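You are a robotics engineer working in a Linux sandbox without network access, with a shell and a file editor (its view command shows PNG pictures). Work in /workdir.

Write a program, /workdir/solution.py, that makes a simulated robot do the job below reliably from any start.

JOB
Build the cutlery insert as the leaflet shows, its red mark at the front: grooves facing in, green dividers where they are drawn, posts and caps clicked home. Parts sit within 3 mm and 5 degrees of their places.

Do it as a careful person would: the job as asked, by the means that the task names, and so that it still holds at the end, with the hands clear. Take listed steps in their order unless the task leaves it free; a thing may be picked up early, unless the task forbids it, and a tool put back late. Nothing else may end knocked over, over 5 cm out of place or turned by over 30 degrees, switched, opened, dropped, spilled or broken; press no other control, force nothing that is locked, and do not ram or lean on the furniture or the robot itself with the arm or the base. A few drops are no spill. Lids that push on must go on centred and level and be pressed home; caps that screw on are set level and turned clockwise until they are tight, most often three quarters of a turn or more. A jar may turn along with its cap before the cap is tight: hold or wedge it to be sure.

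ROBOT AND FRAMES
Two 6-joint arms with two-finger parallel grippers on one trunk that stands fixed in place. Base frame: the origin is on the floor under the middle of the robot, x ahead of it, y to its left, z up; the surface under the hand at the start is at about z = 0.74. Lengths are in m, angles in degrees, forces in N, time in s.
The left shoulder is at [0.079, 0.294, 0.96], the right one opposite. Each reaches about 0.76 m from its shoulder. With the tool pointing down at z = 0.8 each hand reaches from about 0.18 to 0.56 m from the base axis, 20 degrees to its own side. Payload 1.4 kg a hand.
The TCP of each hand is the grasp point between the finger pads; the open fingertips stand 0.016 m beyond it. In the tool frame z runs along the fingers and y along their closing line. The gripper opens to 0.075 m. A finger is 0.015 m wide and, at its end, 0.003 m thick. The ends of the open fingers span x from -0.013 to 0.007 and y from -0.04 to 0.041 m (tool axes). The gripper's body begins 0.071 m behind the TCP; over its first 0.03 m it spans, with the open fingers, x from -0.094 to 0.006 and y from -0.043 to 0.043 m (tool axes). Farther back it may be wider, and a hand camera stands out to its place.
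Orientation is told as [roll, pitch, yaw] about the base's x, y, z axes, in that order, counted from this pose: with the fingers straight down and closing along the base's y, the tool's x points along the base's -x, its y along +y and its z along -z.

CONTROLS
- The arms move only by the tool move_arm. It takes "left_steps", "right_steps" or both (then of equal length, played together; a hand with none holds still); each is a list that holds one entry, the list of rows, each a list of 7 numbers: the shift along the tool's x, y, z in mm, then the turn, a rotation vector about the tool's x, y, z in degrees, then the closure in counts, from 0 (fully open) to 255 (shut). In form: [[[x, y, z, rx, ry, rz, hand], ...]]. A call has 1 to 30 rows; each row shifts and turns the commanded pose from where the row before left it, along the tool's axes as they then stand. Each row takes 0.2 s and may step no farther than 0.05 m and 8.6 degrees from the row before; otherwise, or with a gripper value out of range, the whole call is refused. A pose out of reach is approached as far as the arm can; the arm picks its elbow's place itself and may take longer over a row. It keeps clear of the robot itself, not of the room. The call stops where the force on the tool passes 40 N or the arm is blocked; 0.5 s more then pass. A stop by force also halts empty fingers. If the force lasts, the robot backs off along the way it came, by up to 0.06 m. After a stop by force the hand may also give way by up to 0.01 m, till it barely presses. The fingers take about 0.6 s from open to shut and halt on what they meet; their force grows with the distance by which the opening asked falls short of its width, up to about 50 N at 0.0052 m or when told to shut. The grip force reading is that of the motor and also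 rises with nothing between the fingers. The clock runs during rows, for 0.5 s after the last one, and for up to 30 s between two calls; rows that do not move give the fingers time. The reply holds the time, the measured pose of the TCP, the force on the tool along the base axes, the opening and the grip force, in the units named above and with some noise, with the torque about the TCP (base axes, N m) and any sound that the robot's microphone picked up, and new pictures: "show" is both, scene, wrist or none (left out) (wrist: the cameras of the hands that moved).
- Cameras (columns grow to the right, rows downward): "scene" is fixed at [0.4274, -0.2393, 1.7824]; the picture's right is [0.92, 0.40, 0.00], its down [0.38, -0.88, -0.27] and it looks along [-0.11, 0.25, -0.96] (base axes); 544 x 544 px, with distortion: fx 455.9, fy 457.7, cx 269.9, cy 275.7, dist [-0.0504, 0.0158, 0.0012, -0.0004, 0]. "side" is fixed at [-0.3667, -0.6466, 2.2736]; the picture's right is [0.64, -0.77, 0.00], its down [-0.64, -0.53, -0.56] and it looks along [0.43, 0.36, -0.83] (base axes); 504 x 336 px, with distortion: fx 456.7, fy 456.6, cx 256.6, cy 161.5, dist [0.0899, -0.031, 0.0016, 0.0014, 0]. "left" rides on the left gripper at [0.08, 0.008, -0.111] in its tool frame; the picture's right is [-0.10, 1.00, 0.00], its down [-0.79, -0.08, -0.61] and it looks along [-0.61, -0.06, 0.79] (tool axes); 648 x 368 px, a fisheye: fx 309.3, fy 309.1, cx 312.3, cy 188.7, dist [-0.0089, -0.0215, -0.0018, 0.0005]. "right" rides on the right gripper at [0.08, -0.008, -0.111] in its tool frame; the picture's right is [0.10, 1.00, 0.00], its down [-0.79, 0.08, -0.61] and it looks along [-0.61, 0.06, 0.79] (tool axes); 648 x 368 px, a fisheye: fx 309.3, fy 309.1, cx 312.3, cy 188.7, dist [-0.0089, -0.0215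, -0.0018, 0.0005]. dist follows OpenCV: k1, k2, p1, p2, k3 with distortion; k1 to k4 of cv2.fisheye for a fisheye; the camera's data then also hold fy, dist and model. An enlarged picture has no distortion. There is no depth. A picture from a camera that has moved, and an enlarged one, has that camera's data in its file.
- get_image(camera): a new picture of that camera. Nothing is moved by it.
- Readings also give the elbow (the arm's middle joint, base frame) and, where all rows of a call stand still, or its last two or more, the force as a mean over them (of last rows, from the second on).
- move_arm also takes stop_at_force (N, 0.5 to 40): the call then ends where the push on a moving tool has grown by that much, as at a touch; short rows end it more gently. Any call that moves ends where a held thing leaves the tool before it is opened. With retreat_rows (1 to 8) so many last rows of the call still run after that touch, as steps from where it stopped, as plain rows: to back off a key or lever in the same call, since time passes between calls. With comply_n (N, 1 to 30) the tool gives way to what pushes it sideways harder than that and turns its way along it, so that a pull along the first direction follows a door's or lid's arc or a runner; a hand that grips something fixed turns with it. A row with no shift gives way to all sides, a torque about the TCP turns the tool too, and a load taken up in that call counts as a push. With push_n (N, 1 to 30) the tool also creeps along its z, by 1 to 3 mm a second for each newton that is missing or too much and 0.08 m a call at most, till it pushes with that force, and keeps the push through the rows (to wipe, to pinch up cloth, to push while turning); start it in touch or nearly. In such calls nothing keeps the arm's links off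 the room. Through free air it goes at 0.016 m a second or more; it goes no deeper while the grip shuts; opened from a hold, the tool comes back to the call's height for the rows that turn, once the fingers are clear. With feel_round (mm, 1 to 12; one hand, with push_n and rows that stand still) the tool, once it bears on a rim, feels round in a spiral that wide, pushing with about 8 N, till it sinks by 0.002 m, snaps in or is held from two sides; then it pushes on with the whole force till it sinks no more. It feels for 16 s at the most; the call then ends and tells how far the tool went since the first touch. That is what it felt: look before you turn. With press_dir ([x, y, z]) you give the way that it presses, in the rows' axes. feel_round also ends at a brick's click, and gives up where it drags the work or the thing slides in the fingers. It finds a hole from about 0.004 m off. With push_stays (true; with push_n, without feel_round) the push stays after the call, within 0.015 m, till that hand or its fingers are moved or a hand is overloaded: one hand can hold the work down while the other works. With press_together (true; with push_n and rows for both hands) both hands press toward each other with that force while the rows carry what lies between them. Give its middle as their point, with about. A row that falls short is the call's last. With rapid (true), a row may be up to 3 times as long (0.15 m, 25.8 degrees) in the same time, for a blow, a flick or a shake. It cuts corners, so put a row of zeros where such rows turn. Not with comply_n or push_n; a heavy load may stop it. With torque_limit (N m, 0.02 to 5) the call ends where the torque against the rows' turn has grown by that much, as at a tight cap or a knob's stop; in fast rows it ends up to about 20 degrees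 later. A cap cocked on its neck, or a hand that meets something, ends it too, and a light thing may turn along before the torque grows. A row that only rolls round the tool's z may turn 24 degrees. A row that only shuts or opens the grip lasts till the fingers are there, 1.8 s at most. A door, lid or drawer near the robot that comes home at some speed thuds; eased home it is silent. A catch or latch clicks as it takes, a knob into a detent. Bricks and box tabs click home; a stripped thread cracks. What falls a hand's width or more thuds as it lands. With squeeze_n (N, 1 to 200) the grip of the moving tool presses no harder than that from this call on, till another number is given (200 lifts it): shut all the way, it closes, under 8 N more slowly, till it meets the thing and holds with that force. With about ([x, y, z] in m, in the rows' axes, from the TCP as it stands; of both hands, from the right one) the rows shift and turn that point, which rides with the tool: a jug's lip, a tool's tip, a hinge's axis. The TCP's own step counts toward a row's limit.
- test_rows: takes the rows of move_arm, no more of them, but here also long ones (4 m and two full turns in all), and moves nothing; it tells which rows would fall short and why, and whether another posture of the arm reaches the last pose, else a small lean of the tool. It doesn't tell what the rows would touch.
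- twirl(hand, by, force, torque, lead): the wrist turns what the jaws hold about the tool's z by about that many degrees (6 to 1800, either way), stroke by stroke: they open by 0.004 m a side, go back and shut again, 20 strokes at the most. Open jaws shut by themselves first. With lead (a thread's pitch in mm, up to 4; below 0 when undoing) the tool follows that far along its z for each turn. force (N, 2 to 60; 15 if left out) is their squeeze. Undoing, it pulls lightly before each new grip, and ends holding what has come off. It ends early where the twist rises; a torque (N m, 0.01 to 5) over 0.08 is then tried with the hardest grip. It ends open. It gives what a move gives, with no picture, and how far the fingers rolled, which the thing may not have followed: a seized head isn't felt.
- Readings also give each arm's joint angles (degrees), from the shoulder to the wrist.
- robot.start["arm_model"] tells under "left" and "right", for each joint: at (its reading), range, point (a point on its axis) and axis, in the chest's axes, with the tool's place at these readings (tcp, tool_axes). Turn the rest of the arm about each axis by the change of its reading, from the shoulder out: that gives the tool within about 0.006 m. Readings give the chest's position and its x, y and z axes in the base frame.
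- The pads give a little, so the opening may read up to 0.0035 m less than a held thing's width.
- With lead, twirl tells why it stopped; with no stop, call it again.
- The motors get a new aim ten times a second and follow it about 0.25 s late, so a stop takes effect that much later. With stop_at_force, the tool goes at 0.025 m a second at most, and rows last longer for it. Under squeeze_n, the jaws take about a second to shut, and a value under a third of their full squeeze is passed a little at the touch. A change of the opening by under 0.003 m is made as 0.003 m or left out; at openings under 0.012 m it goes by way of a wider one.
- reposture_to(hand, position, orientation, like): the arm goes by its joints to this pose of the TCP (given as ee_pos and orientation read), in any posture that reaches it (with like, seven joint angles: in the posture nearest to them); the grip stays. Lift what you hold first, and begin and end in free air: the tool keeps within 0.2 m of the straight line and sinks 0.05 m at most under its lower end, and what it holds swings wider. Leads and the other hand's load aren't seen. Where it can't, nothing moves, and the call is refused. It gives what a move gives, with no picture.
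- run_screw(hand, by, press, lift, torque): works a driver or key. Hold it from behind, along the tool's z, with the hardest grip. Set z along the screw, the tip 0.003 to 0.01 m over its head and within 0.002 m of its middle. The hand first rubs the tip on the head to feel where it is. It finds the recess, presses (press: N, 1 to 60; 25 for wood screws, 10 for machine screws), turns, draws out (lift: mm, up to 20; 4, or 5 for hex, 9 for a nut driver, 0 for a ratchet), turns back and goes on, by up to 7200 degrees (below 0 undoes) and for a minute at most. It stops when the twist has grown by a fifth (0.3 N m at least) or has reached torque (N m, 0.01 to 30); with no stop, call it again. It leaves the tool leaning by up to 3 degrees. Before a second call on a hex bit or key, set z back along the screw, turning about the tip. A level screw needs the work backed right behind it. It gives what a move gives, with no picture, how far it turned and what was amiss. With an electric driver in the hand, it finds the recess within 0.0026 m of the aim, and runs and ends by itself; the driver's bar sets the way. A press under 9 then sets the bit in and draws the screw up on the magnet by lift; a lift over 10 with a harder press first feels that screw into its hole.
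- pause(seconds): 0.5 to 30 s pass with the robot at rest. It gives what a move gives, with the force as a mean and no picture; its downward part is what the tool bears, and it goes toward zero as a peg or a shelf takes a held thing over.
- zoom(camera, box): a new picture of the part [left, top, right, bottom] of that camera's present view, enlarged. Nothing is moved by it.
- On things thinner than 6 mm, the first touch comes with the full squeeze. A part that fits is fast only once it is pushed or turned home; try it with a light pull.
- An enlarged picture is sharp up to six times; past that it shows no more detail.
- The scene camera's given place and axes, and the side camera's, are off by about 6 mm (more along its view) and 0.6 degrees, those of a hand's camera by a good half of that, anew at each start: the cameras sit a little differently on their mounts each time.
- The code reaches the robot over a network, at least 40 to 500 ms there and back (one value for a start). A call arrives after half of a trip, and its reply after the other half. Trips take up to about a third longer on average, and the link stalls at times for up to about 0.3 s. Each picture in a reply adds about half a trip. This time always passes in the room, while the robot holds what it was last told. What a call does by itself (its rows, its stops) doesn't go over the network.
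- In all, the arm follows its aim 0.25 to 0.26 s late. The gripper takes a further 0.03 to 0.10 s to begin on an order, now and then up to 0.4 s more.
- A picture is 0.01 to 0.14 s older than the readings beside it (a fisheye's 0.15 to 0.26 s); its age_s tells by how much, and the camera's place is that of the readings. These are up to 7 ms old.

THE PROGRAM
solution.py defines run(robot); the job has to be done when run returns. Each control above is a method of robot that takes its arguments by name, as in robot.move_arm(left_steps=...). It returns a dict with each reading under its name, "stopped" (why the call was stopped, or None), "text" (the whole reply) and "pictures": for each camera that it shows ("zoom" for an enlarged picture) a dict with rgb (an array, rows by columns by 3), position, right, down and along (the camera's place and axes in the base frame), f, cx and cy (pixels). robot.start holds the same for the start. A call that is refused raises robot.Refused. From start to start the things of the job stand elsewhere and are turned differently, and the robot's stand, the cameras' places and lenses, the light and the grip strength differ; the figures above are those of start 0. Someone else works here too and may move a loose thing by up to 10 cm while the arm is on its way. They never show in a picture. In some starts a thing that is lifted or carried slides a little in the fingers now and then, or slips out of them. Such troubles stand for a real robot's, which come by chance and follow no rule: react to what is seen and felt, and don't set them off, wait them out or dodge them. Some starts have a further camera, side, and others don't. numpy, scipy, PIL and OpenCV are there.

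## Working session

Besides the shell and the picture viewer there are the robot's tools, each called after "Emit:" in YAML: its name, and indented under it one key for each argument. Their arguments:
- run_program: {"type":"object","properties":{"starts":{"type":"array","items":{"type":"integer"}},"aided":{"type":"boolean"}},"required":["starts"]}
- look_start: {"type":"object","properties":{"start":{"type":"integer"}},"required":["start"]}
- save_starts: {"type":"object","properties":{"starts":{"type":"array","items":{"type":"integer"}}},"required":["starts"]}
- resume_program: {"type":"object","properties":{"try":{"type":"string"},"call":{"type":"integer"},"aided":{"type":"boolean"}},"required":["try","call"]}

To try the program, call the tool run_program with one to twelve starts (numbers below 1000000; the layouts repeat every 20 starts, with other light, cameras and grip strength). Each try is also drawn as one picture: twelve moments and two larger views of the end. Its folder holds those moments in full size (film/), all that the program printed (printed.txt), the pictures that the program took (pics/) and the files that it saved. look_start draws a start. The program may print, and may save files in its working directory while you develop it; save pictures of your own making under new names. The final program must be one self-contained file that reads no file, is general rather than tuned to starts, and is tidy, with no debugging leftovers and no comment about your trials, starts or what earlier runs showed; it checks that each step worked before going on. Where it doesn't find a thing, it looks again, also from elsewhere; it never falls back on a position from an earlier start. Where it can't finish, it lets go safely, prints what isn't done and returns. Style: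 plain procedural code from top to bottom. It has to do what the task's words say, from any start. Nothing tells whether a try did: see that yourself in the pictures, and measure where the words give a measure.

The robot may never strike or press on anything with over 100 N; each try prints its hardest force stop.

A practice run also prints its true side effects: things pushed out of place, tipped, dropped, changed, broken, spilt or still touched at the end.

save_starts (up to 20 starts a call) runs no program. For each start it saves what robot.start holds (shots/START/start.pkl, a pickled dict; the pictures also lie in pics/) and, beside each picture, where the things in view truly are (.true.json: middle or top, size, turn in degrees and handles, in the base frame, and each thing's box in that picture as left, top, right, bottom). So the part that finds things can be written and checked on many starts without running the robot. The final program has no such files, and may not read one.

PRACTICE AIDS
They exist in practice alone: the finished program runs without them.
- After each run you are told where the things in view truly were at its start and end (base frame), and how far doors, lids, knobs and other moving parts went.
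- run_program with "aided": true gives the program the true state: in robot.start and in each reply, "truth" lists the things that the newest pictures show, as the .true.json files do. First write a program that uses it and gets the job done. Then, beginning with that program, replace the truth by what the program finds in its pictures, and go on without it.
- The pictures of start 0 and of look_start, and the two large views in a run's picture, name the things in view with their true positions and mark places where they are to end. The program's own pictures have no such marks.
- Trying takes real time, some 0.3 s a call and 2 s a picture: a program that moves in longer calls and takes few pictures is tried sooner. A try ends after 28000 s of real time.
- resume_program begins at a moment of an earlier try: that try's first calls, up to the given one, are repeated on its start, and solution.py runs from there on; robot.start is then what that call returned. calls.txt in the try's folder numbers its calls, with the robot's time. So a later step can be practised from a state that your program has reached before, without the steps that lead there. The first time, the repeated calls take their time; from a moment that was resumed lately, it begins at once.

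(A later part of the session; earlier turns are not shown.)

```bash
cd /workdir && cat src/60_look.py src/65_hunt.py
```

```text
# ---------------------------------------------------------------- looking

OUT_OF_VIEW = np.array([-60., 0, 95, 70, 90, 0])
GOOD_FIT = 0.25


def box_corners(frame, x, y, z):
    return apply(frame, np.array(list(product(x, y, z))))


def standing_parts():
    return [part for part in world.parts if all(part is not arm.part for arm in world.arms.values())]


def find_kit():
    """Finds the kit in the scene camera's picture; this ties the kit's frame to the robot's."""
    for arm in world.arms.values():
        follow(arm, joint_path(arm, [arm.q, OUT_OF_VIEW]))
    given, best = camera_frame(world.cameras['scene']), (0, None)
    for x, y in product((0.46, 0.36, 0.56), (0, 0.12, -0.12)):
        world.base = inv(pose((x, y, 0.752)))
        view = enlarge('scene', world.base @ given, box_corners(np.eye(4), (-0.24, 0.24), (-0.42, 0.42), (0,)))
        for doubt in (spread(55, 45, 10, 0.4, 0.4, 3), spread(8, 8, 12, 0.5, 0.5, 1)):
            shift, _, score = align([view], world.parts, np.eye(4), np.diag(doubt ** 2))
            view.frame = inv(shift) @ view.frame
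        best = max(best, (score, view.frame), key=first)
        if score > 0.35:
            break
    if best[0] < GOOD_FIT:
        raise Trouble('the kit is not to be seen')
    world.scene = best[1]
    kit, eye = given @ inv(world.scene), given[:3, 3]
    origin = eye + (kit[:3, 3] - eye) * (0.752 - eye[2]) / (kit[2, 3] - eye[2])
    world.base = inv(pose(origin, turn('z', np.arctan2(kit[1, 0], kit[0, 0]) / DEG)))


def place_camera(arm, view, widen):
    """Learns from a view of the kit where that hand truly is. Tells whether the view pinned it down."""
    arm.doubt[LOCAL, LOCAL] += np.diag(spread(0.2, 0.2, 0.2, 0.05, 0.05, 0.05) ** 2)
    slopes = camera_slopes(arm)
    shift, doubt, score = align([view], standing_parts(), view.frame, slopes @ arm.doubt @ slopes.T * widen)
    if score > GOOD_FIT:
        learn_camera(arm, inv(shift) @ view.frame, doubt + np.diag(spread(0.05, 0.05, 0.05, 0.015, 0.015, 0.015) ** 2))
    return score > GOOD_FIT and np.diag(doubt)[:3].max() < (0.8 * MM) ** 2


def look(arm, points=None):
    """A picture from a hand's camera, of these points or of what is near the fingers, fitted to the kit."""
    frame = true_camera(arm)
    view = enlarge(arm.hand, frame, apply(frame, [(-0.6, -0.53, 1), (0.6, 0.17, 1)]) if points is None else points)
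    if not place_camera(arm, view, 2):
        frame = true_camera(arm)
        place_camera(arm, enlarge(arm.hand, frame, apply(frame, [(-1.3, -0.7, 1), (1.3, 0.5, 1)])), 4)
    view.frame, view.robot = true_camera(arm), robot_solids()
    if arm.part:
        arm.part.pose = true_tool(arm) @ arm.held
    return view


def tool_frame(position, yaw=0, tilt=0):
    """A tool frame with the fingers down, turned about the vertical and tilted about their closing line."""
    return pose(position, turn('z', yaw) @ turn('y', -np.asarray(tilt)) @ DOWN)


def watch_post(arm):
    """Joint readings at which the hand is out of the other's way and its camera sees the plate from the side."""
    s = SIDE[arm.hand]
    x, height, tilt = (v.ravel() for v in np.meshgrid((-0.12, -0.08, -0.04, 0), (0.26, 0.23, 0.2), (42, 38)))
    q = joints_for(arm, tool_frame(np.c_[x, 0 * x + 0.3 * s, height], -s * np.arctan2(0.3, -x) / DEG, tilt))
    return q[np.argmax(np.minimum(joint_room(q), 5))]


PLATE_ROOM = box_corners(np.eye(4), (-0.14, 0.14), (-0.17, 0.17), (0, 0.11))


def watch(arm):
    if norm(arm.q - watch_post(arm)) > 12:
        travel(arm, watch_post(arm))
    return look(arm, PLATE_ROOM)


def fit_fingertips(arm, view):
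    """How far the open fingertips lie from where the view should show them, and how well they fit."""
    outline = np.array([[(7, 6.1, -9.5), (7, 1.5, 15.5)], [(5, 0.2, 16.5), (-8, 0.2, 16.5)], [(-10, 0.2, 15.2), (-27, 0.3, -7)]])
    edges = np.concatenate([(outline * MM + (0, arm.opening / 2, 0)) * (1, side, 1) for side in (-1, 1)])
    view.robot = view.robot[:0]
    tool = view.frame @ inv(arm.mount)
    fingers = SimpleNamespace(pose=tool, slack=np.zeros(6), shape=SimpleNamespace(edges=edges, solids=view.robot))
    shift, _, score = align([view], [fingers], view.frame, np.diag(spread(3, 3, 4.5, 0.01, 0.01, 0.01) ** 2))
    return (inv(tool) @ shift @ tool)[:3, 3], score


def measure_fingertips(arm):
    """Corrects the camera's place on the hand from a picture of the open fingertips over the white plate."""
    for yaw in (25, 5, 45):
        travel(arm, joints_for(arm, tool_frame((-0.07, 0.06 * SIDE[arm.hand], 0.08), -yaw * SIDE[arm.hand], 15)))
        tips = box_corners(true_tool(arm), (-0.03, 0.025), (-0.055, 0.055), (0, 0.02))
        error, score = fit_fingertips(arm, enlarge(arm.hand, true_tool(arm) @ arm.mount, tips))
        note('tips', arm.hand, -error / MM, round(score, 2), world.robot.z)
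        if score > 0.6:
            arm.mount = pose(-error) @ arm.mount
            arm.errors[MOUNT][:3] = arm.doubt[MOUNT, :] = arm.doubt[:, MOUNT] = 0
            arm.doubt[MOUNT, MOUNT] = np.diag(spread(0.5, 0.5, 0.5, 0.4, 0.4, 0.4) ** 2)
            arm.doubt[LOCAL, LOCAL] += np.diag(spread(3, 3, 3, 0.3, 0.3, 0.3) ** 2)
            return


def start_up(robot):
    world.robot, world.reply, world.cameras = robot, robot.start, robot.start['pictures']
    world.arms = {hand: new_arm(hand, robot.start) for hand in SIDE}
    world.parts = [new_part('plate', np.eye(4))] + [
        new_part(kind, frame, 9 if kind == 'post' else 13) for kind in RACKS for frame in RACKS[kind]]
    world.base = inv(pose((0.46, 0, 0.752)))


# ---------------------------------------------------------------- finding loose parts

HUNT = 0.11
SURE_FIT = {'post': 0.45, 'long wall': 0.45, 'short wall': 0.45, 'pale divider': 0.52, 'green divider': 0.56, 'cap': 0.68}
TABLE_SPOTS = np.array(list(product((-0.19, -0.03, 0.13), (-0.38, -0.19, 0, 0.19, 0.38), (0,))))


def part_room(part, frame, margin):
    x, y = part.shape.half + margin
    return box_corners(frame, (-x, x), (-y, y), (-margin, part.shape.top + margin))


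def view_from(camera, points):
    return enlarge(camera, world.scene, points) if camera == 'scene' else look(world.arms[camera], points)


def free_view(camera):
    """Brings the arms to where that camera sees the table."""
    for arm in world.arms.values():
        if arm.hand == camera:
            watch(arm)
        elif camera == 'scene' and norm(arm.q - OUT_OF_VIEW) > 12:
            travel(arm, OUT_OF_VIEW)


def views_round(points):
    """These points as the scene camera sees them, and the nearer hand from two sides."""
    free_view('scene')
    views, middle = [view_from('scene', points)], points.mean(0)
    arm = min(world.arms.values(), key=lambda arm: norm(middle - shoulder(arm)))
    ahead = middle - shoulder(arm)
    for side in (-1, 1):
        swing, tilt = np.array(list(product(range(40, -1, -10), range(-20, 51, 5)))).T
        tools = tool_frame(middle, np.arctan2(ahead[1], ahead[0]) / DEG + side * swing, tilt) @ pose((0.03, 0, -0.19))
        costs = strain(arm, tools) + abs(tilt - 10) / 20 - swing / 10
        costs[clearance(tools, hand_dots(75), None) < 0.02] = np.inf
        if costs.min() < np.inf:
            with suppress(Trouble):
                travel(arm, joints_for(arm, tools[costs.argmin()]))
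                views.append(look(arm, points))
    return views


def fit_part(part, views, guesses, least=GOOD_FIT):
    """Corrects a part's pose from the views. Each guess is a pose, a pivot and a doubt. Tells whether it was found."""
    best, found = least, part.pose
    for part.pose, pivot, doubt in guesses:
        shift, _, score = align(views, [part], pivot, np.diag(doubt ** 2))
        if score > best:
            best, found = score + 0.06, shift @ part.pose
        if score > max(least, 0.5):
            break
    part.pose = found
    return best > least


def ground(x, y):
    """The height of the plate, the board or the table."""
    return np.select([(abs(x) < 0.122) & (abs(y) < 0.152), (x > -0.14) & (x < 0.193) & (abs(y) < 0.386)], [0.01, 0], -0.012)


def resting_turns(kind):
    """A coarse choice of the ways in which a loose part can stand, lean or lie."""
    if kind == 'cap':
        return [np.eye(3)] + [turn('z', yaw) @ turn('y', pitch) for yaw, pitch in product(range(0, 360, 45), (30, 60, 90))]
    if kind == 'post':
        return [turn('z', yaw) @ turn('y', pitch) @ turn('z', spin)
                for yaw, pitch, spin in product(range(0, 360, 15), (0, 25, 50, 70, 90), (0, 45))]
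    step, pitches = (12, (0, -30, 30)) if kind == 'green divider' else (3, (0,))
    return [turn('z', yaw) @ turn('y', pitch) @ turn('x', roll)
            for yaw, pitch, roll in product(range(0, 180, step), pitches, np.arange(-90, 90, 22.5))]


def forget_known(view):
    """Makes the view blind to the edges of the parts whose places are known."""
    known = np.zeros(view.tone.shape[:2], np.uint8)
    pieces = to_pixels(view.picture, apply(inv(view.frame), visible_edges(view, world.parts, np.eye(4))[0]))
    cv2.polylines(known, np.round(pieces).astype(np.int32), False, 1, 3)
    view.known, view.maps = known > 0, {}


def overlaps(part, frame):
    """Whether the part would reach deep into a known one or into the furniture."""
    core = part.shape.middle + 0.7 * (part.shape.dots - part.shape.middle)
    return gaps(frame[None], core, [one.shape.hull @ inv(one.pose) for one in world.parts] + FURNITURE)[0] < -2.5 * MM


def likely_places(view, part, near, height, count):
    """Poses at a height over the ground round a point at which the view shows edges like the part's, the likeliest first."""
    body, step = part.shape, 0.003 if part.kind == 'cap' else 0.005
    x, y = np.mgrid[-HUNT:HUNT:step, -HUNT:HUNT:step] + np.reshape(near[:2], (2, 1, 1))
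    floor, to_camera = np.stack([x, y, ground(x, y) + height], -1).reshape(-1, 3), inv(view.frame)
    grid = apply(to_camera, floor).astype(np.float32)
    nearness = edge_nearness(view, max(round(0.6 * step * view.picture['f'] / np.median(grid[:, 2])), 2))
    lengths = np.cumsum(norm(body.edges[:, 1] - body.edges[:, 0], axis=1))
    edges = body.edges[np.searchsorted(lengths, np.linspace(0, 0.999, 130) * lengths[-1])]
    points = edges[:, 0] + (np.arange(130) * 0.618 % 1)[:, None] * (edges[:, 1] - edges[:, 0])
    found = []
    for rotation in resting_turns(part.kind):
        rest = pose(-rotation @ body.middle * (1, 1, 0) - (0, 0, (body.dots @ rotation[2]).min()), rotation)
        middle = pose(floor.mean(0)) @ rest
        shown = ~hidden(apply(inv(middle), view.frame[:3, 3]), points, body.solids)
        ends = to_pixels(view.picture, apply(to_camera @ middle, edges[shown]))
        ways = np.round(np.arctan2(*((ends[:, 1] - ends[:, 0]) * (-1, 1)).T) / np.pi * 12).astype(int) % 12
        pixels = to_pixels(view.picture, grid[:, None] + (apply(rest, points[shown]) @ to_camera[:3, :3].T).astype(np.float32))
        columns, rows = np.moveaxis(np.clip(pixels + 0.5, 0, view.size - 1).astype(np.int32), -1, 0)
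        score = nearness[ways, rows, columns].mean(-1).reshape(x.shape)
        peaks = np.flatnonzero(score == cv2.dilate(score, np.ones((5, 5))))
        found += [(score.flat[i], pose(floor[i]) @ rest) for i in peaks[np.argsort(-score.flat[peaks])[:4]]]
    places = []
    for _, frame in sorted(found, key=lambda option: -option[0]):
        alike = sum(norm(apply(frame, body.middle) - apply(place, body.middle)) < 0.012 for place in places)
        if len(places) < count and alike < 3 and not overlaps(part, frame):
            places.append(frame)
    return places


def settle(part, views, frame, doubt):
    """The score and the pose of the part's best fit to the views near a pose."""
    for scale in (1, 0.3):
        part.pose = frame
        pivot = pose(apply(frame, part.shape.middle), frame[:3, :3])
        shift, _, score = align(views, [part], pivot, np.diag((doubt * scale) ** 2))
        frame = shift @ frame
    return (0 if overlaps(part, frame) else score), frame


def locate(part, views, near):
    """The score and the pose of the part's best fit round a point. One view can only find what rests level."""
    for view in views:
        forget_known(view)
    sway = min(0.5 / part.shape.half[0], 12)
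    doubt = spread(7, 7, 7, 12, sway, sway) if len(views) > 1 else spread(4, 4, 0.3, 0.1, 0.1, 2)
    starts = [frame for view in views for frame in likely_places(view, part, near, 0, 8) if len(views) > 1 or frame[2, 2] > 0.99]
    starts += [frame for view in views[:2] * (len(views) > 1) for frame in likely_places(view, part, near, 0.05, 5)]
    fits = [settle(part, views, frame, doubt) for frame in starts]
    note('fits', [round(float(f[0]), 2) for f in fits])
    return max(fits, key=first, default=(0, None))


def turned_over(part, frame, axis):
    middle = part.shape.middle
    return frame @ pose(middle, turn(axis, 180)) @ pose(-middle)


def marks_score(part, views, frame):
    """How well the views show the part's marks at a pose; middling if they are hidden."""
    part.pose = frame
    marks = SimpleNamespace(pose=frame, shape=SimpleNamespace(edges=part.shape.marks, solids=part.shape.solids))
    return search(views, [marks], frame, np.diag(spread(0.5, 0.3, 0.3, 0.1, 0.02, 0.05) ** 2), 100)[1] or 0.38


def right_way_round(part, views, frame):
    """Of the poses that look nearly alike, the one whose marks the views show."""
    if frame[2, 2] < 0:
        frame = turned_over(part, frame, 'y')
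    if 'divider' in part.kind or part.kind == 'post' and frame[2, 2] > 0.7:
        return frame
    options = [frame, turned_over(part, frame, 'z' if 'wall' in part.kind else 'y')]
    if part.kind in CLICKING and len(views) > 1:
        options = [settle(part, views, option, spread(1, 1, 2, 1, 1, 1))[1] for option in options]
    scores = [marks_score(part, views, option) for option in options]
    note('marks', part.kind, np.round(scores, 2))
    return options[np.argmax(scores)]


def face_grooves(wall):
    """Finds out which way a wall in the rack has its grooves."""
    views = [view_from('scene', part_room(wall, wall.pose, 0.01))]
    fit_part(wall, views, [(wall.pose, wall.pose, spread(1, 1, 0.3, 0.3, 0.1, 0.2))])
    if right_way_round(wall, views, wall.pose)[0, 0] < 0:
        wall.home.frame = turned_over(wall, wall.home.frame, 'z')
    wall.pose = wall.home.frame


def hunt(kind, near, at_a_glance=False):
    """The pose of a part that is not among the known ones: round a point, or else anywhere on the table."""
    part = new_part(kind, np.eye(4))
    spots = [near * np.array((1, 1, 0)), *sorted(TABLE_SPOTS, key=lambda at: norm(at - near))]
    for at, glance in [(spots[0], True)] * at_a_glance + [(at, False) for at in spots]:
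        reach = HUNT + part.shape.half[0] / 2
        points = box_corners(pose(at), (-reach, reach), (-HUNT, HUNT), (0, 0.03))
        views = [view_from('scene', points)] if glance else views_round(points)
        score, frame = locate(part, views, at)
        if score > SURE_FIT[kind]:
            frame = right_way_round(part, views, frame)
            note('! found', part.kind, len(views), round(score, 2), (apply(frame, part.shape.middle) / MM).round(), frame[2, :3].round(2))
            return frame
    raise Trouble(f'a {kind} is not to be found')


def astray(part, frame):
    """Whether the part is tilted against a frame or lies beside it, rather than just above it."""
    here = inv(frame) @ part.pose
    aside = norm((part.pose - frame)[:2, 3]) + abs(here[1, 0]) * part.shape.half[0] * (part.kind not in CLICKING)
    return aside > 5 * MM or here[2, 2] < 0.985


def find_again(part):
    """Looks for a part that may have been moved or dropped."""
    world.parts = [one for one in world.parts if one is not part]
    part.pose = hunt(part.kind, apply(part.pose, part.shape.middle))
    world.parts.append(part)
    home = part.home.frame
    if astray(part, home) or part.pose[2, 3] > home[2, 3] + max(part.home.entry, 3 * MM):
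        part.home, part.fallen, part.clicked = place_for(part.pose), True, False
```

```bash
cd /workdir && cat src/70_plan.py src/85_caps.py src/90_run.py
```

```text
# ---------------------------------------------------------------- choosing a hand and a grip

DETOUR = 6


def opening_for(width):
    return min(width + 22, 75)


def grip_set(width, opening, grips, costs):
    """Tool frames in a part's frame that hold it by one width, and how little each is liked."""
    return SimpleNamespace(width=width, opening=opening, grips=grips, costs=costs)


@lru_cache
def usual_grips(kind):
    """The grips from above on a part that stands upright."""
    def grips(width, yaws, offsets, tilts, height, pad, dislike=0):
        yaw, along, tilt = np.array(list(product(yaws, offsets, tilts)), float).T
        tools = tool_frame(np.c_[along, 0 * along, 0 * along + height] * MM, yaw, tilt) @ pose(-np.array(pad) * MM)
        if kind == 'cap':
            tools[:, :3, 3] -= turn('z', yaw)[..., 0] * (8 - tilt[:, None] / 9) * MM
        free = gaps(tools, hand_dots(opening_for(width)), [SHAPES[kind].hull]) > 4 * MM
        costs = (along / 50) ** 2 + ((tilt - 10) / 25) ** 2 + dislike
        return grip_set(width, opening_for(width), tools[free], costs[free])

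    length, thickness = np.round(2 * SHAPES[kind].half / MM)
    if kind == 'post':
        return [grips(thickness, range(0, 360, 90), (0,), range(0, 56, 5), 30, (-2, 0, 6)),
                grips(thickness, range(0, 360, 90), (0,), range(0, 31, 10), 42, (-2, 0, 8), 4)]
    if kind == 'cap':
        return [grips(thickness, range(0, 360, 15), (0,), range(0, 46, 5), 2.5, (7, 0, 16))]
    offsets = [at for at in (0, -12, 12, -34, 34, -68, 68, -98, 98) if abs(at) < length / 2 - 18]
    sets = [grips(thickness, (0, 180), offsets, range(-20, 41, 5), 38, (-2, 0, 8))]
    if length < 70:
        sets.append(grips(length, (90, 270), (0,), range(0, 46, 5), 42, (-2, 0, 10), 1.5))
    return sets


@lru_cache
def rescue_grips(kind):
    """Grips from all sides, for a part that has fallen."""
    def grips(width, turns, long, short):
        def across(half):
            return np.linspace(-1, 1, 3 if half < 20 else 5 if half < 40 else 9) * (half - min(half / 2, 8))

        x, z, tilt = np.array(list(product(across(long), across(short), range(0, 360, 15)))).T
        tools = tool_frame(np.c_[x, 0 * x, z] * MM, 0, tilt) @ pose((MM, 0, -14 * MM))
        pad = np.array([*product((-7, -1, 5), (0,), (15, 13, 11, 8, 4, 0)), (-1, 0, -14)]) * MM
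        touching = (abs(tools[:, ::2, :3] @ pad.T + tools[:, ::2, 3:]) < np.array([[long], [short]]) * MM).all(1)
        share = touching[:, :-1].mean(1)
        block = solid(rectangle(-long, long, -width / 2, width / 2), -short, short)
        free = (share > 0.2) & ~touching[:, -1] & (gaps(tools, hand_dots(width + 10), [block]) > 4 * MM)
        tools = pose((0, 0, 5.2 * MM if kind == 'cap' else 25 * MM), turns[:, None]) @ tools[free]
        costs = 2 + (0.5 + (x[free] / 60) ** 2) / share[free] ** 2
        return grip_set(width, width + 10, tools.reshape(-1, 4, 4), np.tile(costs, len(turns)))

    length, thickness = np.round(2 * SHAPES[kind].half / MM)
    if kind == 'post':
        return [grips(thickness, turn('z', range(0, 360, 90)), 13, 25)]
    if kind == 'cap':
        return [grips(thickness, turn('z', range(0, 360, 30)), 7, 5.2)]
    sets = [grips(thickness, turn('z', (0, 180)), length / 2, 25), grips(50, turn('x', (90, 270)), length / 2, thickness / 2)]
    if length < 70:
        sets.append(grips(length, turn('z', (90, 270)), thickness / 2, 25))
    return sets


def leaned(frame, lean):
    """A frame tipped toward the robot about its own origin."""
    return pose(frame[:3, 3], turn('y', -lean) @ frame[:3, :3])


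def strain(arm, tools):
    """How awkward these tool frames are for the arm: nothing, more, or endless where they are out of reach."""
    q = joints_for(arm, tools)
    to_limit = np.minimum(q - LIMITS[0], LIMITS[1] - q).min(-1)
    reached = (joint_room(q) > 0) & (to_limit > 3) & (SIDE[arm.hand] * tools[..., 1, 3] > -0.16)
    return np.where(reached, (np.maximum(62 - q[..., 2], 0) / 12) ** 2 + np.maximum(8 - to_limit, 0) / 2, np.inf)


def drawn_off(tools, start, distance):
    """Tool frames drawn away from a part at a pose: straight up if it stands, else back along the fingers."""
    return raised(tools, distance) if start[2, 2] > 0.98 else tools @ pose((0, 0, -distance))


def ways_to_hold(part, start, sets, hulls=()):
    """Each hand with those grips by which it can take the part from a pose. Setbacks bring other grips to the fore."""
    ways, random = [], np.random.default_rng(world.setbacks)
    for arm, choice in product(world.arms.values(), sets):
        tools = start @ choice.grips
        costs = choice.costs + np.maximum(strain(arm, tools), strain(arm, drawn_off(tools, start, 0.028)))
        costs += 10 * np.maximum(tools[:, 2, 2] + 0.55, 0) + max(world.setbacks - 1, 0) * random.uniform(0, 3, len(costs))
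        some = np.flatnonzero(costs < np.inf)
        some = some[clearance(drawn_off(tools[some], start, 0.003), hand_dots(choice.opening), part, hulls) > 2.5 * MM]
        ways += [(arm, grip_set(choice.width, choice.opening, choice.grips[some], costs[some]))] if len(some) else []
    return ways


def ways_to_take(part):
    arm = holder()
    if arm:
        return [(arm, grip_set(arm.width, min(arm.width + 10, 75), inv(arm.held)[None], np.zeros(1)))]
    return ways_to_hold(part, part.pose, usual_grips(part.kind) + (rescue_grips(part.kind) if part.fallen else []))


def carries(part, ways, place):
    """The ways for one hand to bring the part to a place, the easiest first."""
    options = []
    for (arm, choice), angle, lean in product(ways, place.turns, place.leans):
        if lean and choice.width > 40:
            continue
        end = place.frame @ pose(rotation=turn('z', angle))
        mouth = leaned(raised(end, place.entry), lean)
        release = mouth if lean else raised(end, place.entry / 2 * (choice.width > 50))
        placing = np.maximum(strain(arm, raised(mouth, 0.02) @ choice.grips), strain(arm, release @ choice.grips))
        costs = choice.costs + placing * (1.5 + placing / 4) + (3 + lean / 3) * (lean > 0)
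        options += [SimpleNamespace(cost=cost, arm=arm, grip=grip, width=choice.width, opening=choice.opening, end=end,
                                    mouth=mouth, release=release, lean=lean, place=place, giver=None)
                    for cost, grip in zip(costs, choice.grips) if cost < np.inf]
    for carry in sorted(options, key=lambda option: option.cost)[:400]:
        tool = raised(carry.release, 0.003) @ carry.grip
        if clearance(tool[None], hand_dots(opening_for(carry.width)), part)[0] > 2.5 * MM:
            yield carry


def best_carry(part, ways, place):
    return next(carries(part, ways, place), None)


def is_free(place, part):
    """Whether a slot or hole is empty, or a spot on the open has room for the part."""
    distances = [norm(p.pose[:3, 3] - place.frame[:3, 3]) for p in standing_parts()[1:]]
    if place.entry:
        return min(distances) > 0.02
    return min(distances) > 0.05 and clearance(raised(place.frame, 0.02)[None], part.shape.dots, part)[0] > 0.015


def hands_apart(giver, carry):
    """Whether two hands keep clear of each other while one takes a part from the other."""
    taker = inv(giver.grip) @ carry.grip
    back = pose(np.outer((0, 0.03, 0.06), (0, 0, -1)))
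    return all(gaps(frames, hand_dots(taking), hand_solids(giving)).min() > 5 * MM for frames, taking, giving in (
        (taker @ back, carry.opening, giver.width), (inv(back) @ taker, carry.width, giver.opening), (taker[None], carry.width, giver.width)))


def meeting_place(part, giver, carry):
    """The cost and the pose at which two hands can best hold the part together, each from its own side."""
    middle = np.mean([shoulder(arm) for arm in world.arms.values()], axis=0) * (1, 1, 0)
    points = middle + list(product((0.28, 0.36), (-0.05, 0, 0.05), (0.18,)))
    frames = pose(points[:, None], Rotation.random(1500, 0).as_matrix()).reshape(-1, 4, 4) @ pose(-part.shape.middle)
    costs = 0
    for way in (giver, carry):
        tools = frames @ way.grip
        aside = SIDE[way.arm.hand] * (tools[:, 1, :3] @ -np.array(TOOL) + tools[:, 1, 3] - frames[:, 1, 3])
        costs = costs + np.maximum(strain(way.arm, tools), strain(way.arm, tools @ pose((0, 0, -0.06))))
        costs = costs + 2 * (1 + tools[:, 2, :3] @ way.arm.mount[:3, 2]) + np.where(aside > 0.06, 0, np.inf)
    for i in np.argsort(costs)[:10]:
        bodies = [(frames[i] @ way.grip, hand_dots(way.opening)) for way in (giver, carry)] + [(frames[i], part.shape.dots)]
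        if min(clearance(frame[None], points, part)[0] for frame, points in bodies) > 0.03:
            return costs[i], frames[i]
    return np.inf, None


def handovers(part, ways, goals):
    """Carries to one of the goals that begin by taking the part from the other hand, each after its cost."""
    givers = [SimpleNamespace(cost=cost, arm=arm, grip=grip, width=choice.width, opening=choice.opening)
              for arm, choice in ways for cost, grip in zip(choice.costs, choice.grips)]
    anyhow = list(product(world.arms.values(), usual_grips(part.kind)))
    takers = [(carry.cost + onward, carry) for onward, goal in goals[:8] for carry in islice(carries(part, anyhow, goal), 150)]
    pairs = [(giver.cost + cost, giver, carry) for giver in givers for cost, carry in takers if giver.arm is not carry.arm]
    pairs = sorted(Random(0).sample(pairs, min(len(pairs), 3000)), key=first)
    options = []
    for cost, giver, carry in islice((pair for pair in pairs if hands_apart(*pair[1:])), 40):
        meeting, frame = meeting_place(part, giver, carry)
        if meeting < np.inf:
            options.append((cost + meeting, amended(carry, giver=giver, meeting=frame)))
    return options


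def best_route(parts, place, stations=()):
    """The part to take and its first carry on the easiest way to the place, or None.

    The way may lead over a station, or from hand to hand for a part that has fallen or is held awry.
    """
    ways = [(part, ways_to_take(part)) for part in parts]
    routes = [(carry.cost, part, carry) for part, own in ways for carry in [best_carry(part, own, place)] if carry]
    goals = [(0, place)]
    if min([route[0] for route in routes], default=np.inf) > DETOUR:
        for station in filter(lambda station: is_free(station, parts[0]), stations):
            second = best_carry(parts[0], ways_to_hold(parts[0], station.frame, usual_grips(parts[0].kind)), place)
            goals += [(second.cost + DETOUR, station)] if second else []
        routes += [(carry.cost + onward, part, carry) for (part, own), (onward, station) in product(ways, goals[1:])
                   for carry in [best_carry(part, own, station)] if carry]
    for part, own in ways:
        if not routes and (part.fallen or holder()):
            routes += [(cost, part, carry) for cost, carry in handovers(part, own, sorted(goals, key=first))]
    return min(routes, key=first)[1:] if routes else None


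# ---------------------------------------------------------------- the caps and the leaflet

def flat_picture(view, frame, x, y):
    """What the view shows on a grid in a frame's xy plane."""
    pixels = to_pixels(view.picture, apply(inv(view.frame) @ frame, np.stack([x, y, 0 * x], -1))).astype(np.float32)
    return cv2.remap(view.tone, pixels[..., 0], pixels[..., 1], cv2.INTER_LINEAR)


ANY_TURN = range(0, 360, 15)
PARKING = [place_for(spot(*at), 0, ANY_TURN) for at in [(-178, y, -12) for y in (-180, -110, -40, 40, 110, 180)]
           + [(140, y, 0) for y in (-275, -205, 205, 270)]]


def shoulder_distance(frame):
    return min(norm((frame[:3, 3] - shoulder(arm))[:2]) for arm in world.arms.values())


def park(cap):
    """Carries a cap to a free spot near the robot, or draws it to where it can be taken. Tells whether there was a way."""
    spots = [place for place in PARKING if shoulder_distance(place.frame) < 0.56 and is_free(place, cap)
             and ways_to_hold(cap, place.frame, usual_grips('cap'), [BUILT_INSERT])]
    ways = ways_to_take(cap)
    options = [(carry.cost + norm(carry.end[:3, 3] - cap.pose[:3, 3]) + 2 * (carry.end[0, 3] > 0), carry)
               for place in spots for carry in islice(carries(cap, ways, place), 1)]
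    if ways and not options:
        options = handovers(cap, ways, [(0, place) for place in spots])
    if options:
        move(cap, min(options, key=first)[1])
        return True
    for goal in [spot(146, y) for y in range(-160, 161, 20)]:
        way, ways = (goal[:3, 3] - cap.pose[:3, 3]) * (1, 1, 0), ways_to_hold(cap, goal, usual_grips('cap'))
        costs = [carry.cost for place in spots[::2] for carry in islice(carries(cap, ways, place), 1)]
        options += [(min(costs) + norm(way) / 0.012, way)] if costs else []
    for _, way in sorted(options, key=first):
        if not holder() and plan_touch(cap, way):
            drag(cap, way)
            return True
    return False


def gather_caps():
    """Parks one more cap that is in the way, has tipped, or is too far to take over the walls. Tells if there was none."""
    caps = [part for part in world.parts if part.kind == 'cap' and not part.home.final]
    caps = [cap for cap in caps if shoulder_distance(cap.home.frame) > 0.575 or cap.home.frame[2, 2] < 0.9
            or (abs(cap.home.frame[:2, 3]) < (0.14, 0.17)).all()]
    caps.sort(key=lambda cap: (cap is not world.busy, shoulder_distance(cap.pose)))
    return not any(park(cap) for cap in caps if not holder() or holder().part is cap)


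def read_leaflet(view):
    """The places of the green dividers in the leaflet's drawing from above, or None if the view doesn't show them."""
    scale, step = 0.281, 0.5
    x, y = np.mgrid[-30:120:step, -270:10:step] * MM
    u, v = np.mgrid[-130:130:step / scale, -160:160:step / scale]
    walls = (abs(u) < 113) & (abs(v) < 143) & ((abs(u) > 103) | (abs(v) > 133))
    posts = np.hypot(abs(u) - 108, abs(v) - 138) < 14
    pales = (abs(u) < 103) & (abs(v) < 80) & (abs((v + 34.5) % 69 - 34.5) < 5)
    drawing = cv2.GaussianBlur(-np.maximum(walls | posts, 0.5 * pales).astype(np.float32), (0, 0), 1)
    matches = []
    for angle in range(-6, 7):
        picture = flat_picture(view, pose((0.222, -0.135, 0), turn('z', angle)) @ pose((-0.222, 0.135, 0)) @ LEAFLET, x, y)
        matches.append((*cv2.minMaxLoc(cv2.matchTemplate(picture[..., 0], drawing, cv2.TM_CCOEFF_NORMED))[1::2], picture))
    likeness, (column, row), picture = max(matches, key=first)
    light, _, green = np.moveaxis(picture[row:row + u.shape[0], column:column + u.shape[1]], 2, 0)
    ink, slots = green - light, list(product((52, 0, -52), (103.5, 34.5, -34.5, -103.5)))
    marks = np.array([np.median(ink[(abs(u - a) < 3) & (abs(v - b) < 20)]) - np.median(ink[(abs(abs(u - a) - 22) < 6) & (abs(v - b) < 20)])
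                      for a, b in slots])
    order = np.argsort(-marks)
    note('leaflet', round(likeness, 2), marks)
    if likeness > 0.6 and marks[order[4]] > 0.15 and marks[order[5]] < 0.4 * marks[order[4]]:
        return [slots[i] for i in sorted(order[:5])]
    return None


def green_places():
    """Reads from the leaflet where the green dividers go, counted from the plate's red mark."""
    x, y = np.meshgrid((-0.118, -0.116, 0.116, 0.118), (-0.006, 0, 0.006))
    _, warm, green = flat_picture(view_from('scene', box_corners(np.eye(4), x[0], y[:, 0], (0.01,))), pose((0, 0, 0.01)), x, y).T
    facing = -np.sign(((warm - green) * x.T).sum())
    for camera in ('scene', *SIDE):
        free_view(camera)
        slots = read_leaflet(view_from(camera, box_corners(LEAFLET, (-0.03, 0.12), (-0.27, 0.01), (0,))))
        if slots:
            return sorted(((x * facing, y * facing) for x, y in slots), reverse=True)
    raise Trouble('the leaflet cannot be read')


# ---------------------------------------------------------------- the job

def seat(part):
    """Presses a part home with the fingertips if it stands proud or has not clicked."""
    end, clicking = part.home.frame, part.kind in CLICKING
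    for forces in ((24, 31, 37), (32, 38, 44), (38, 44, 48), None):
        proud = height_over(part, end)
        if proud < 1.8 * MM and (part.clicked or not clicking) or proud < 0.8 * MM and not forces:
            break
        if not forces:
            raise Trouble(f'the {part.kind} does not go home')
        arm, tip = touch(part)
        if not clicking:
            glide(arm, raised(true_tool(arm), min(-(part.pose - end)[2, 3], 0)), 0.004, False)
        part.clicked = press(arm, tip, forces if clicking else (7,)) or part.clicked
        if part.kind == 'post':
            set_fingers(arm, 20)
        glide(arm, raised(true_tool(arm), 0.025 + proud), 0.006, False)
        check_put(arm, part)
    part.pose, part.slack, part.done = end, spread(0.3, 0.3, 0.2, 0.3, 0.1, 0.15), True


def fit_in(kind, place, stations=()):
    """One step toward having a part of this kind at home in that place. Tells whether it is."""
    if any(part.done and norm(part.pose[:3, 3] - place.frame[:3, 3]) < 0.01 for part in world.parts): return True
    parts = [part for part in world.parts if part.kind == kind and not part.done]
    for part in parts:
        if part.home.final and not holder():
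            seat(part)
            return True
    if holder():
        parts, stations = [holder().part], [*stations, holder().part.home]
        if parts[0].kind != kind:
            place, stations = parts[0].home, ()
    if kind != 'cap' or gather_caps():
        route = best_route([part for part in parts if part.fallen] or parts, place, stations) or best_route(parts, place, stations)
        if route:
            move(*route)
        elif holder() or not any(draw_clear(part) for part in parts if part.fallen):
            world.busy = max(parts, key=lambda part: part.fallen)
            raise Trouble(f'no hand can bring a {kind} to its place')
    return False


def back_off():
    """Lifts the hands clear. Fingers that hold nothing for sure are opened first."""
    for arm in world.arms.values():
        if arm.opening < 2 * MM:
            arm.part = None
        with suppress(Trouble):
            if not arm.part and arm.closure == 255 and arm.opening > 2 * MM:
                set_fingers(arm, opening_for(arm.opening / MM))
            lowest = (arm.part.pose if arm.part else raised(true_tool(arm), -0.016))[2, 3]
            if lowest < 0.075:
                glide(arm, raised(true_tool(arm), 0.08 - lowest), 0.008, False)


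def recover():
    """After a setback: lifts the hands clear and finds the part that was being handled."""
    back_off()
    if holder():
        check_hold(holder())
    elif world.busy and not world.busy.done:
        find_again(world.busy)


def persist(step, *arguments):
    """Repeats a step until it tells that all is done, recovering from what goes wrong on the way."""
    world.setbacks, world.busy, troubled = 0, None, False
    for _ in range(30):
        try:
            if troubled:
                recover()
            troubled = False
            if step(*arguments):
                return
        except Trouble as trouble:
            note('! trouble', trouble)
            world.setbacks, troubled = world.setbacks + 1, True
            if world.setbacks > 8:
                raise
    raise Trouble('the work does not get on')


def build(greens):
    corners, quarters, either = ((108, -138), (108, 138), (-108, -138), (-108, 138)), (0, 90, 180, 270), (0, 180)
    holes = [place_for(spot(x, y, 10), 9, quarters) for x, y in corners[2:]]
    on_plate = [place_for(spot(x, y, 10, yaw)) for x, y, yaw in product((-65, -45, -25, 0), (-35, 0, 35), range(-135, 136, 15))]
    grooves = [place_for(spot(0, -69, 10), 50, either)]
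    near_grooves = [place_for(spot(-52, y, 10, 90), 50, either) for y in (-103.5, -34.5, 34.5)]
    leans = range(0, 25, 4)
    for x, y in corners:
        persist(fit_in, 'post', place_for(spot(x, y, 10), 9, quarters, True), holes * (x > 0))
    world.parts[0].slack = spread(1, 1, 0.2, 0, 0, 0.1)  # from here on the posts are the finer marks
    persist(fit_in, 'long wall', place_for(spot(108, 0, 10, 90), 50, (0,), True, leans), on_plate)
    persist(fit_in, 'long wall', place_for(spot(-108, 0, 10, -90), 50, (0,), True), on_plate)
    persist(fit_in, 'short wall', place_for(spot(0, -138, 10, 0), 50, (0,), True), on_plate)
    persist(fit_in, 'short wall', place_for(spot(0, 138, 10, 180), 50, (0,), True), on_plate)
    for y in (69, 0, -69):
        persist(fit_in, 'pale divider', place_for(spot(0, y, 10), 50, either, True), grooves * (y > -69))
    for x, y in greens:
        persist(fit_in, 'green divider', place_for(spot(x, y, 10, 90), 50, either, True, leans), near_grooves)
    for x, y in corners:
        persist(fit_in, 'cap', place_for(spot(x, y, 60.7), 6.5, ANY_TURN, True))


def survey():
    """Finds the caps and the walls' grooved sides, and gets to know the hands. Gives the green dividers' places."""
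    for wall in [part for part in world.parts if 'wall' in part.kind]:
        face_grooves(wall)
    for y in (-0.1, -0.1, 0.1, 0.1):
        world.parts.append(new_part('cap', hunt('cap', (0.15, y, 0), True)))
    greens = green_places()
    for arm in world.arms.values():
        watch(arm)
        measure_fingertips(arm)
        watch(arm)
    return greens


def let_go():
    """Puts down what a hand still holds, and brings both hands clear."""
    back_off()
    route = holder() and best_route([holder().part], holder().part.home)
    if route:
        with suppress(Trouble):
            move(*route)
    arm = holder()
    if arm:
        drops = np.arange(0, 0.3, 0.002)
        room = clearance(pose(np.outer(drops, (0, 0, -1))) @ arm.part.pose, arm.part.shape.dots, arm.part)
        with suppress(Trouble):
            glide(arm, raised(true_tool(arm), -drops[np.argmax(room < 0.001)]), 0.006, False)
        arm.part = None
        back_off()
    for arm in world.arms.values():
        with suppress(Trouble):
            travel(arm, OUT_OF_VIEW)


def run(robot):
    start_up(robot)
    try:
        find_kit()
        greens = survey()
        persist(gather_caps)
        build(greens)
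    except Trouble as trouble:
        missing = {kind: count - sum(part.done for part in world.parts if part.kind == kind) for kind, count in COUNTS.items()}
        print(f'Stopped, as {trouble}. Not fitted:', ', '.join(f'{count} x {kind}' for kind, count in missing.items() if count))
    let_go()
```

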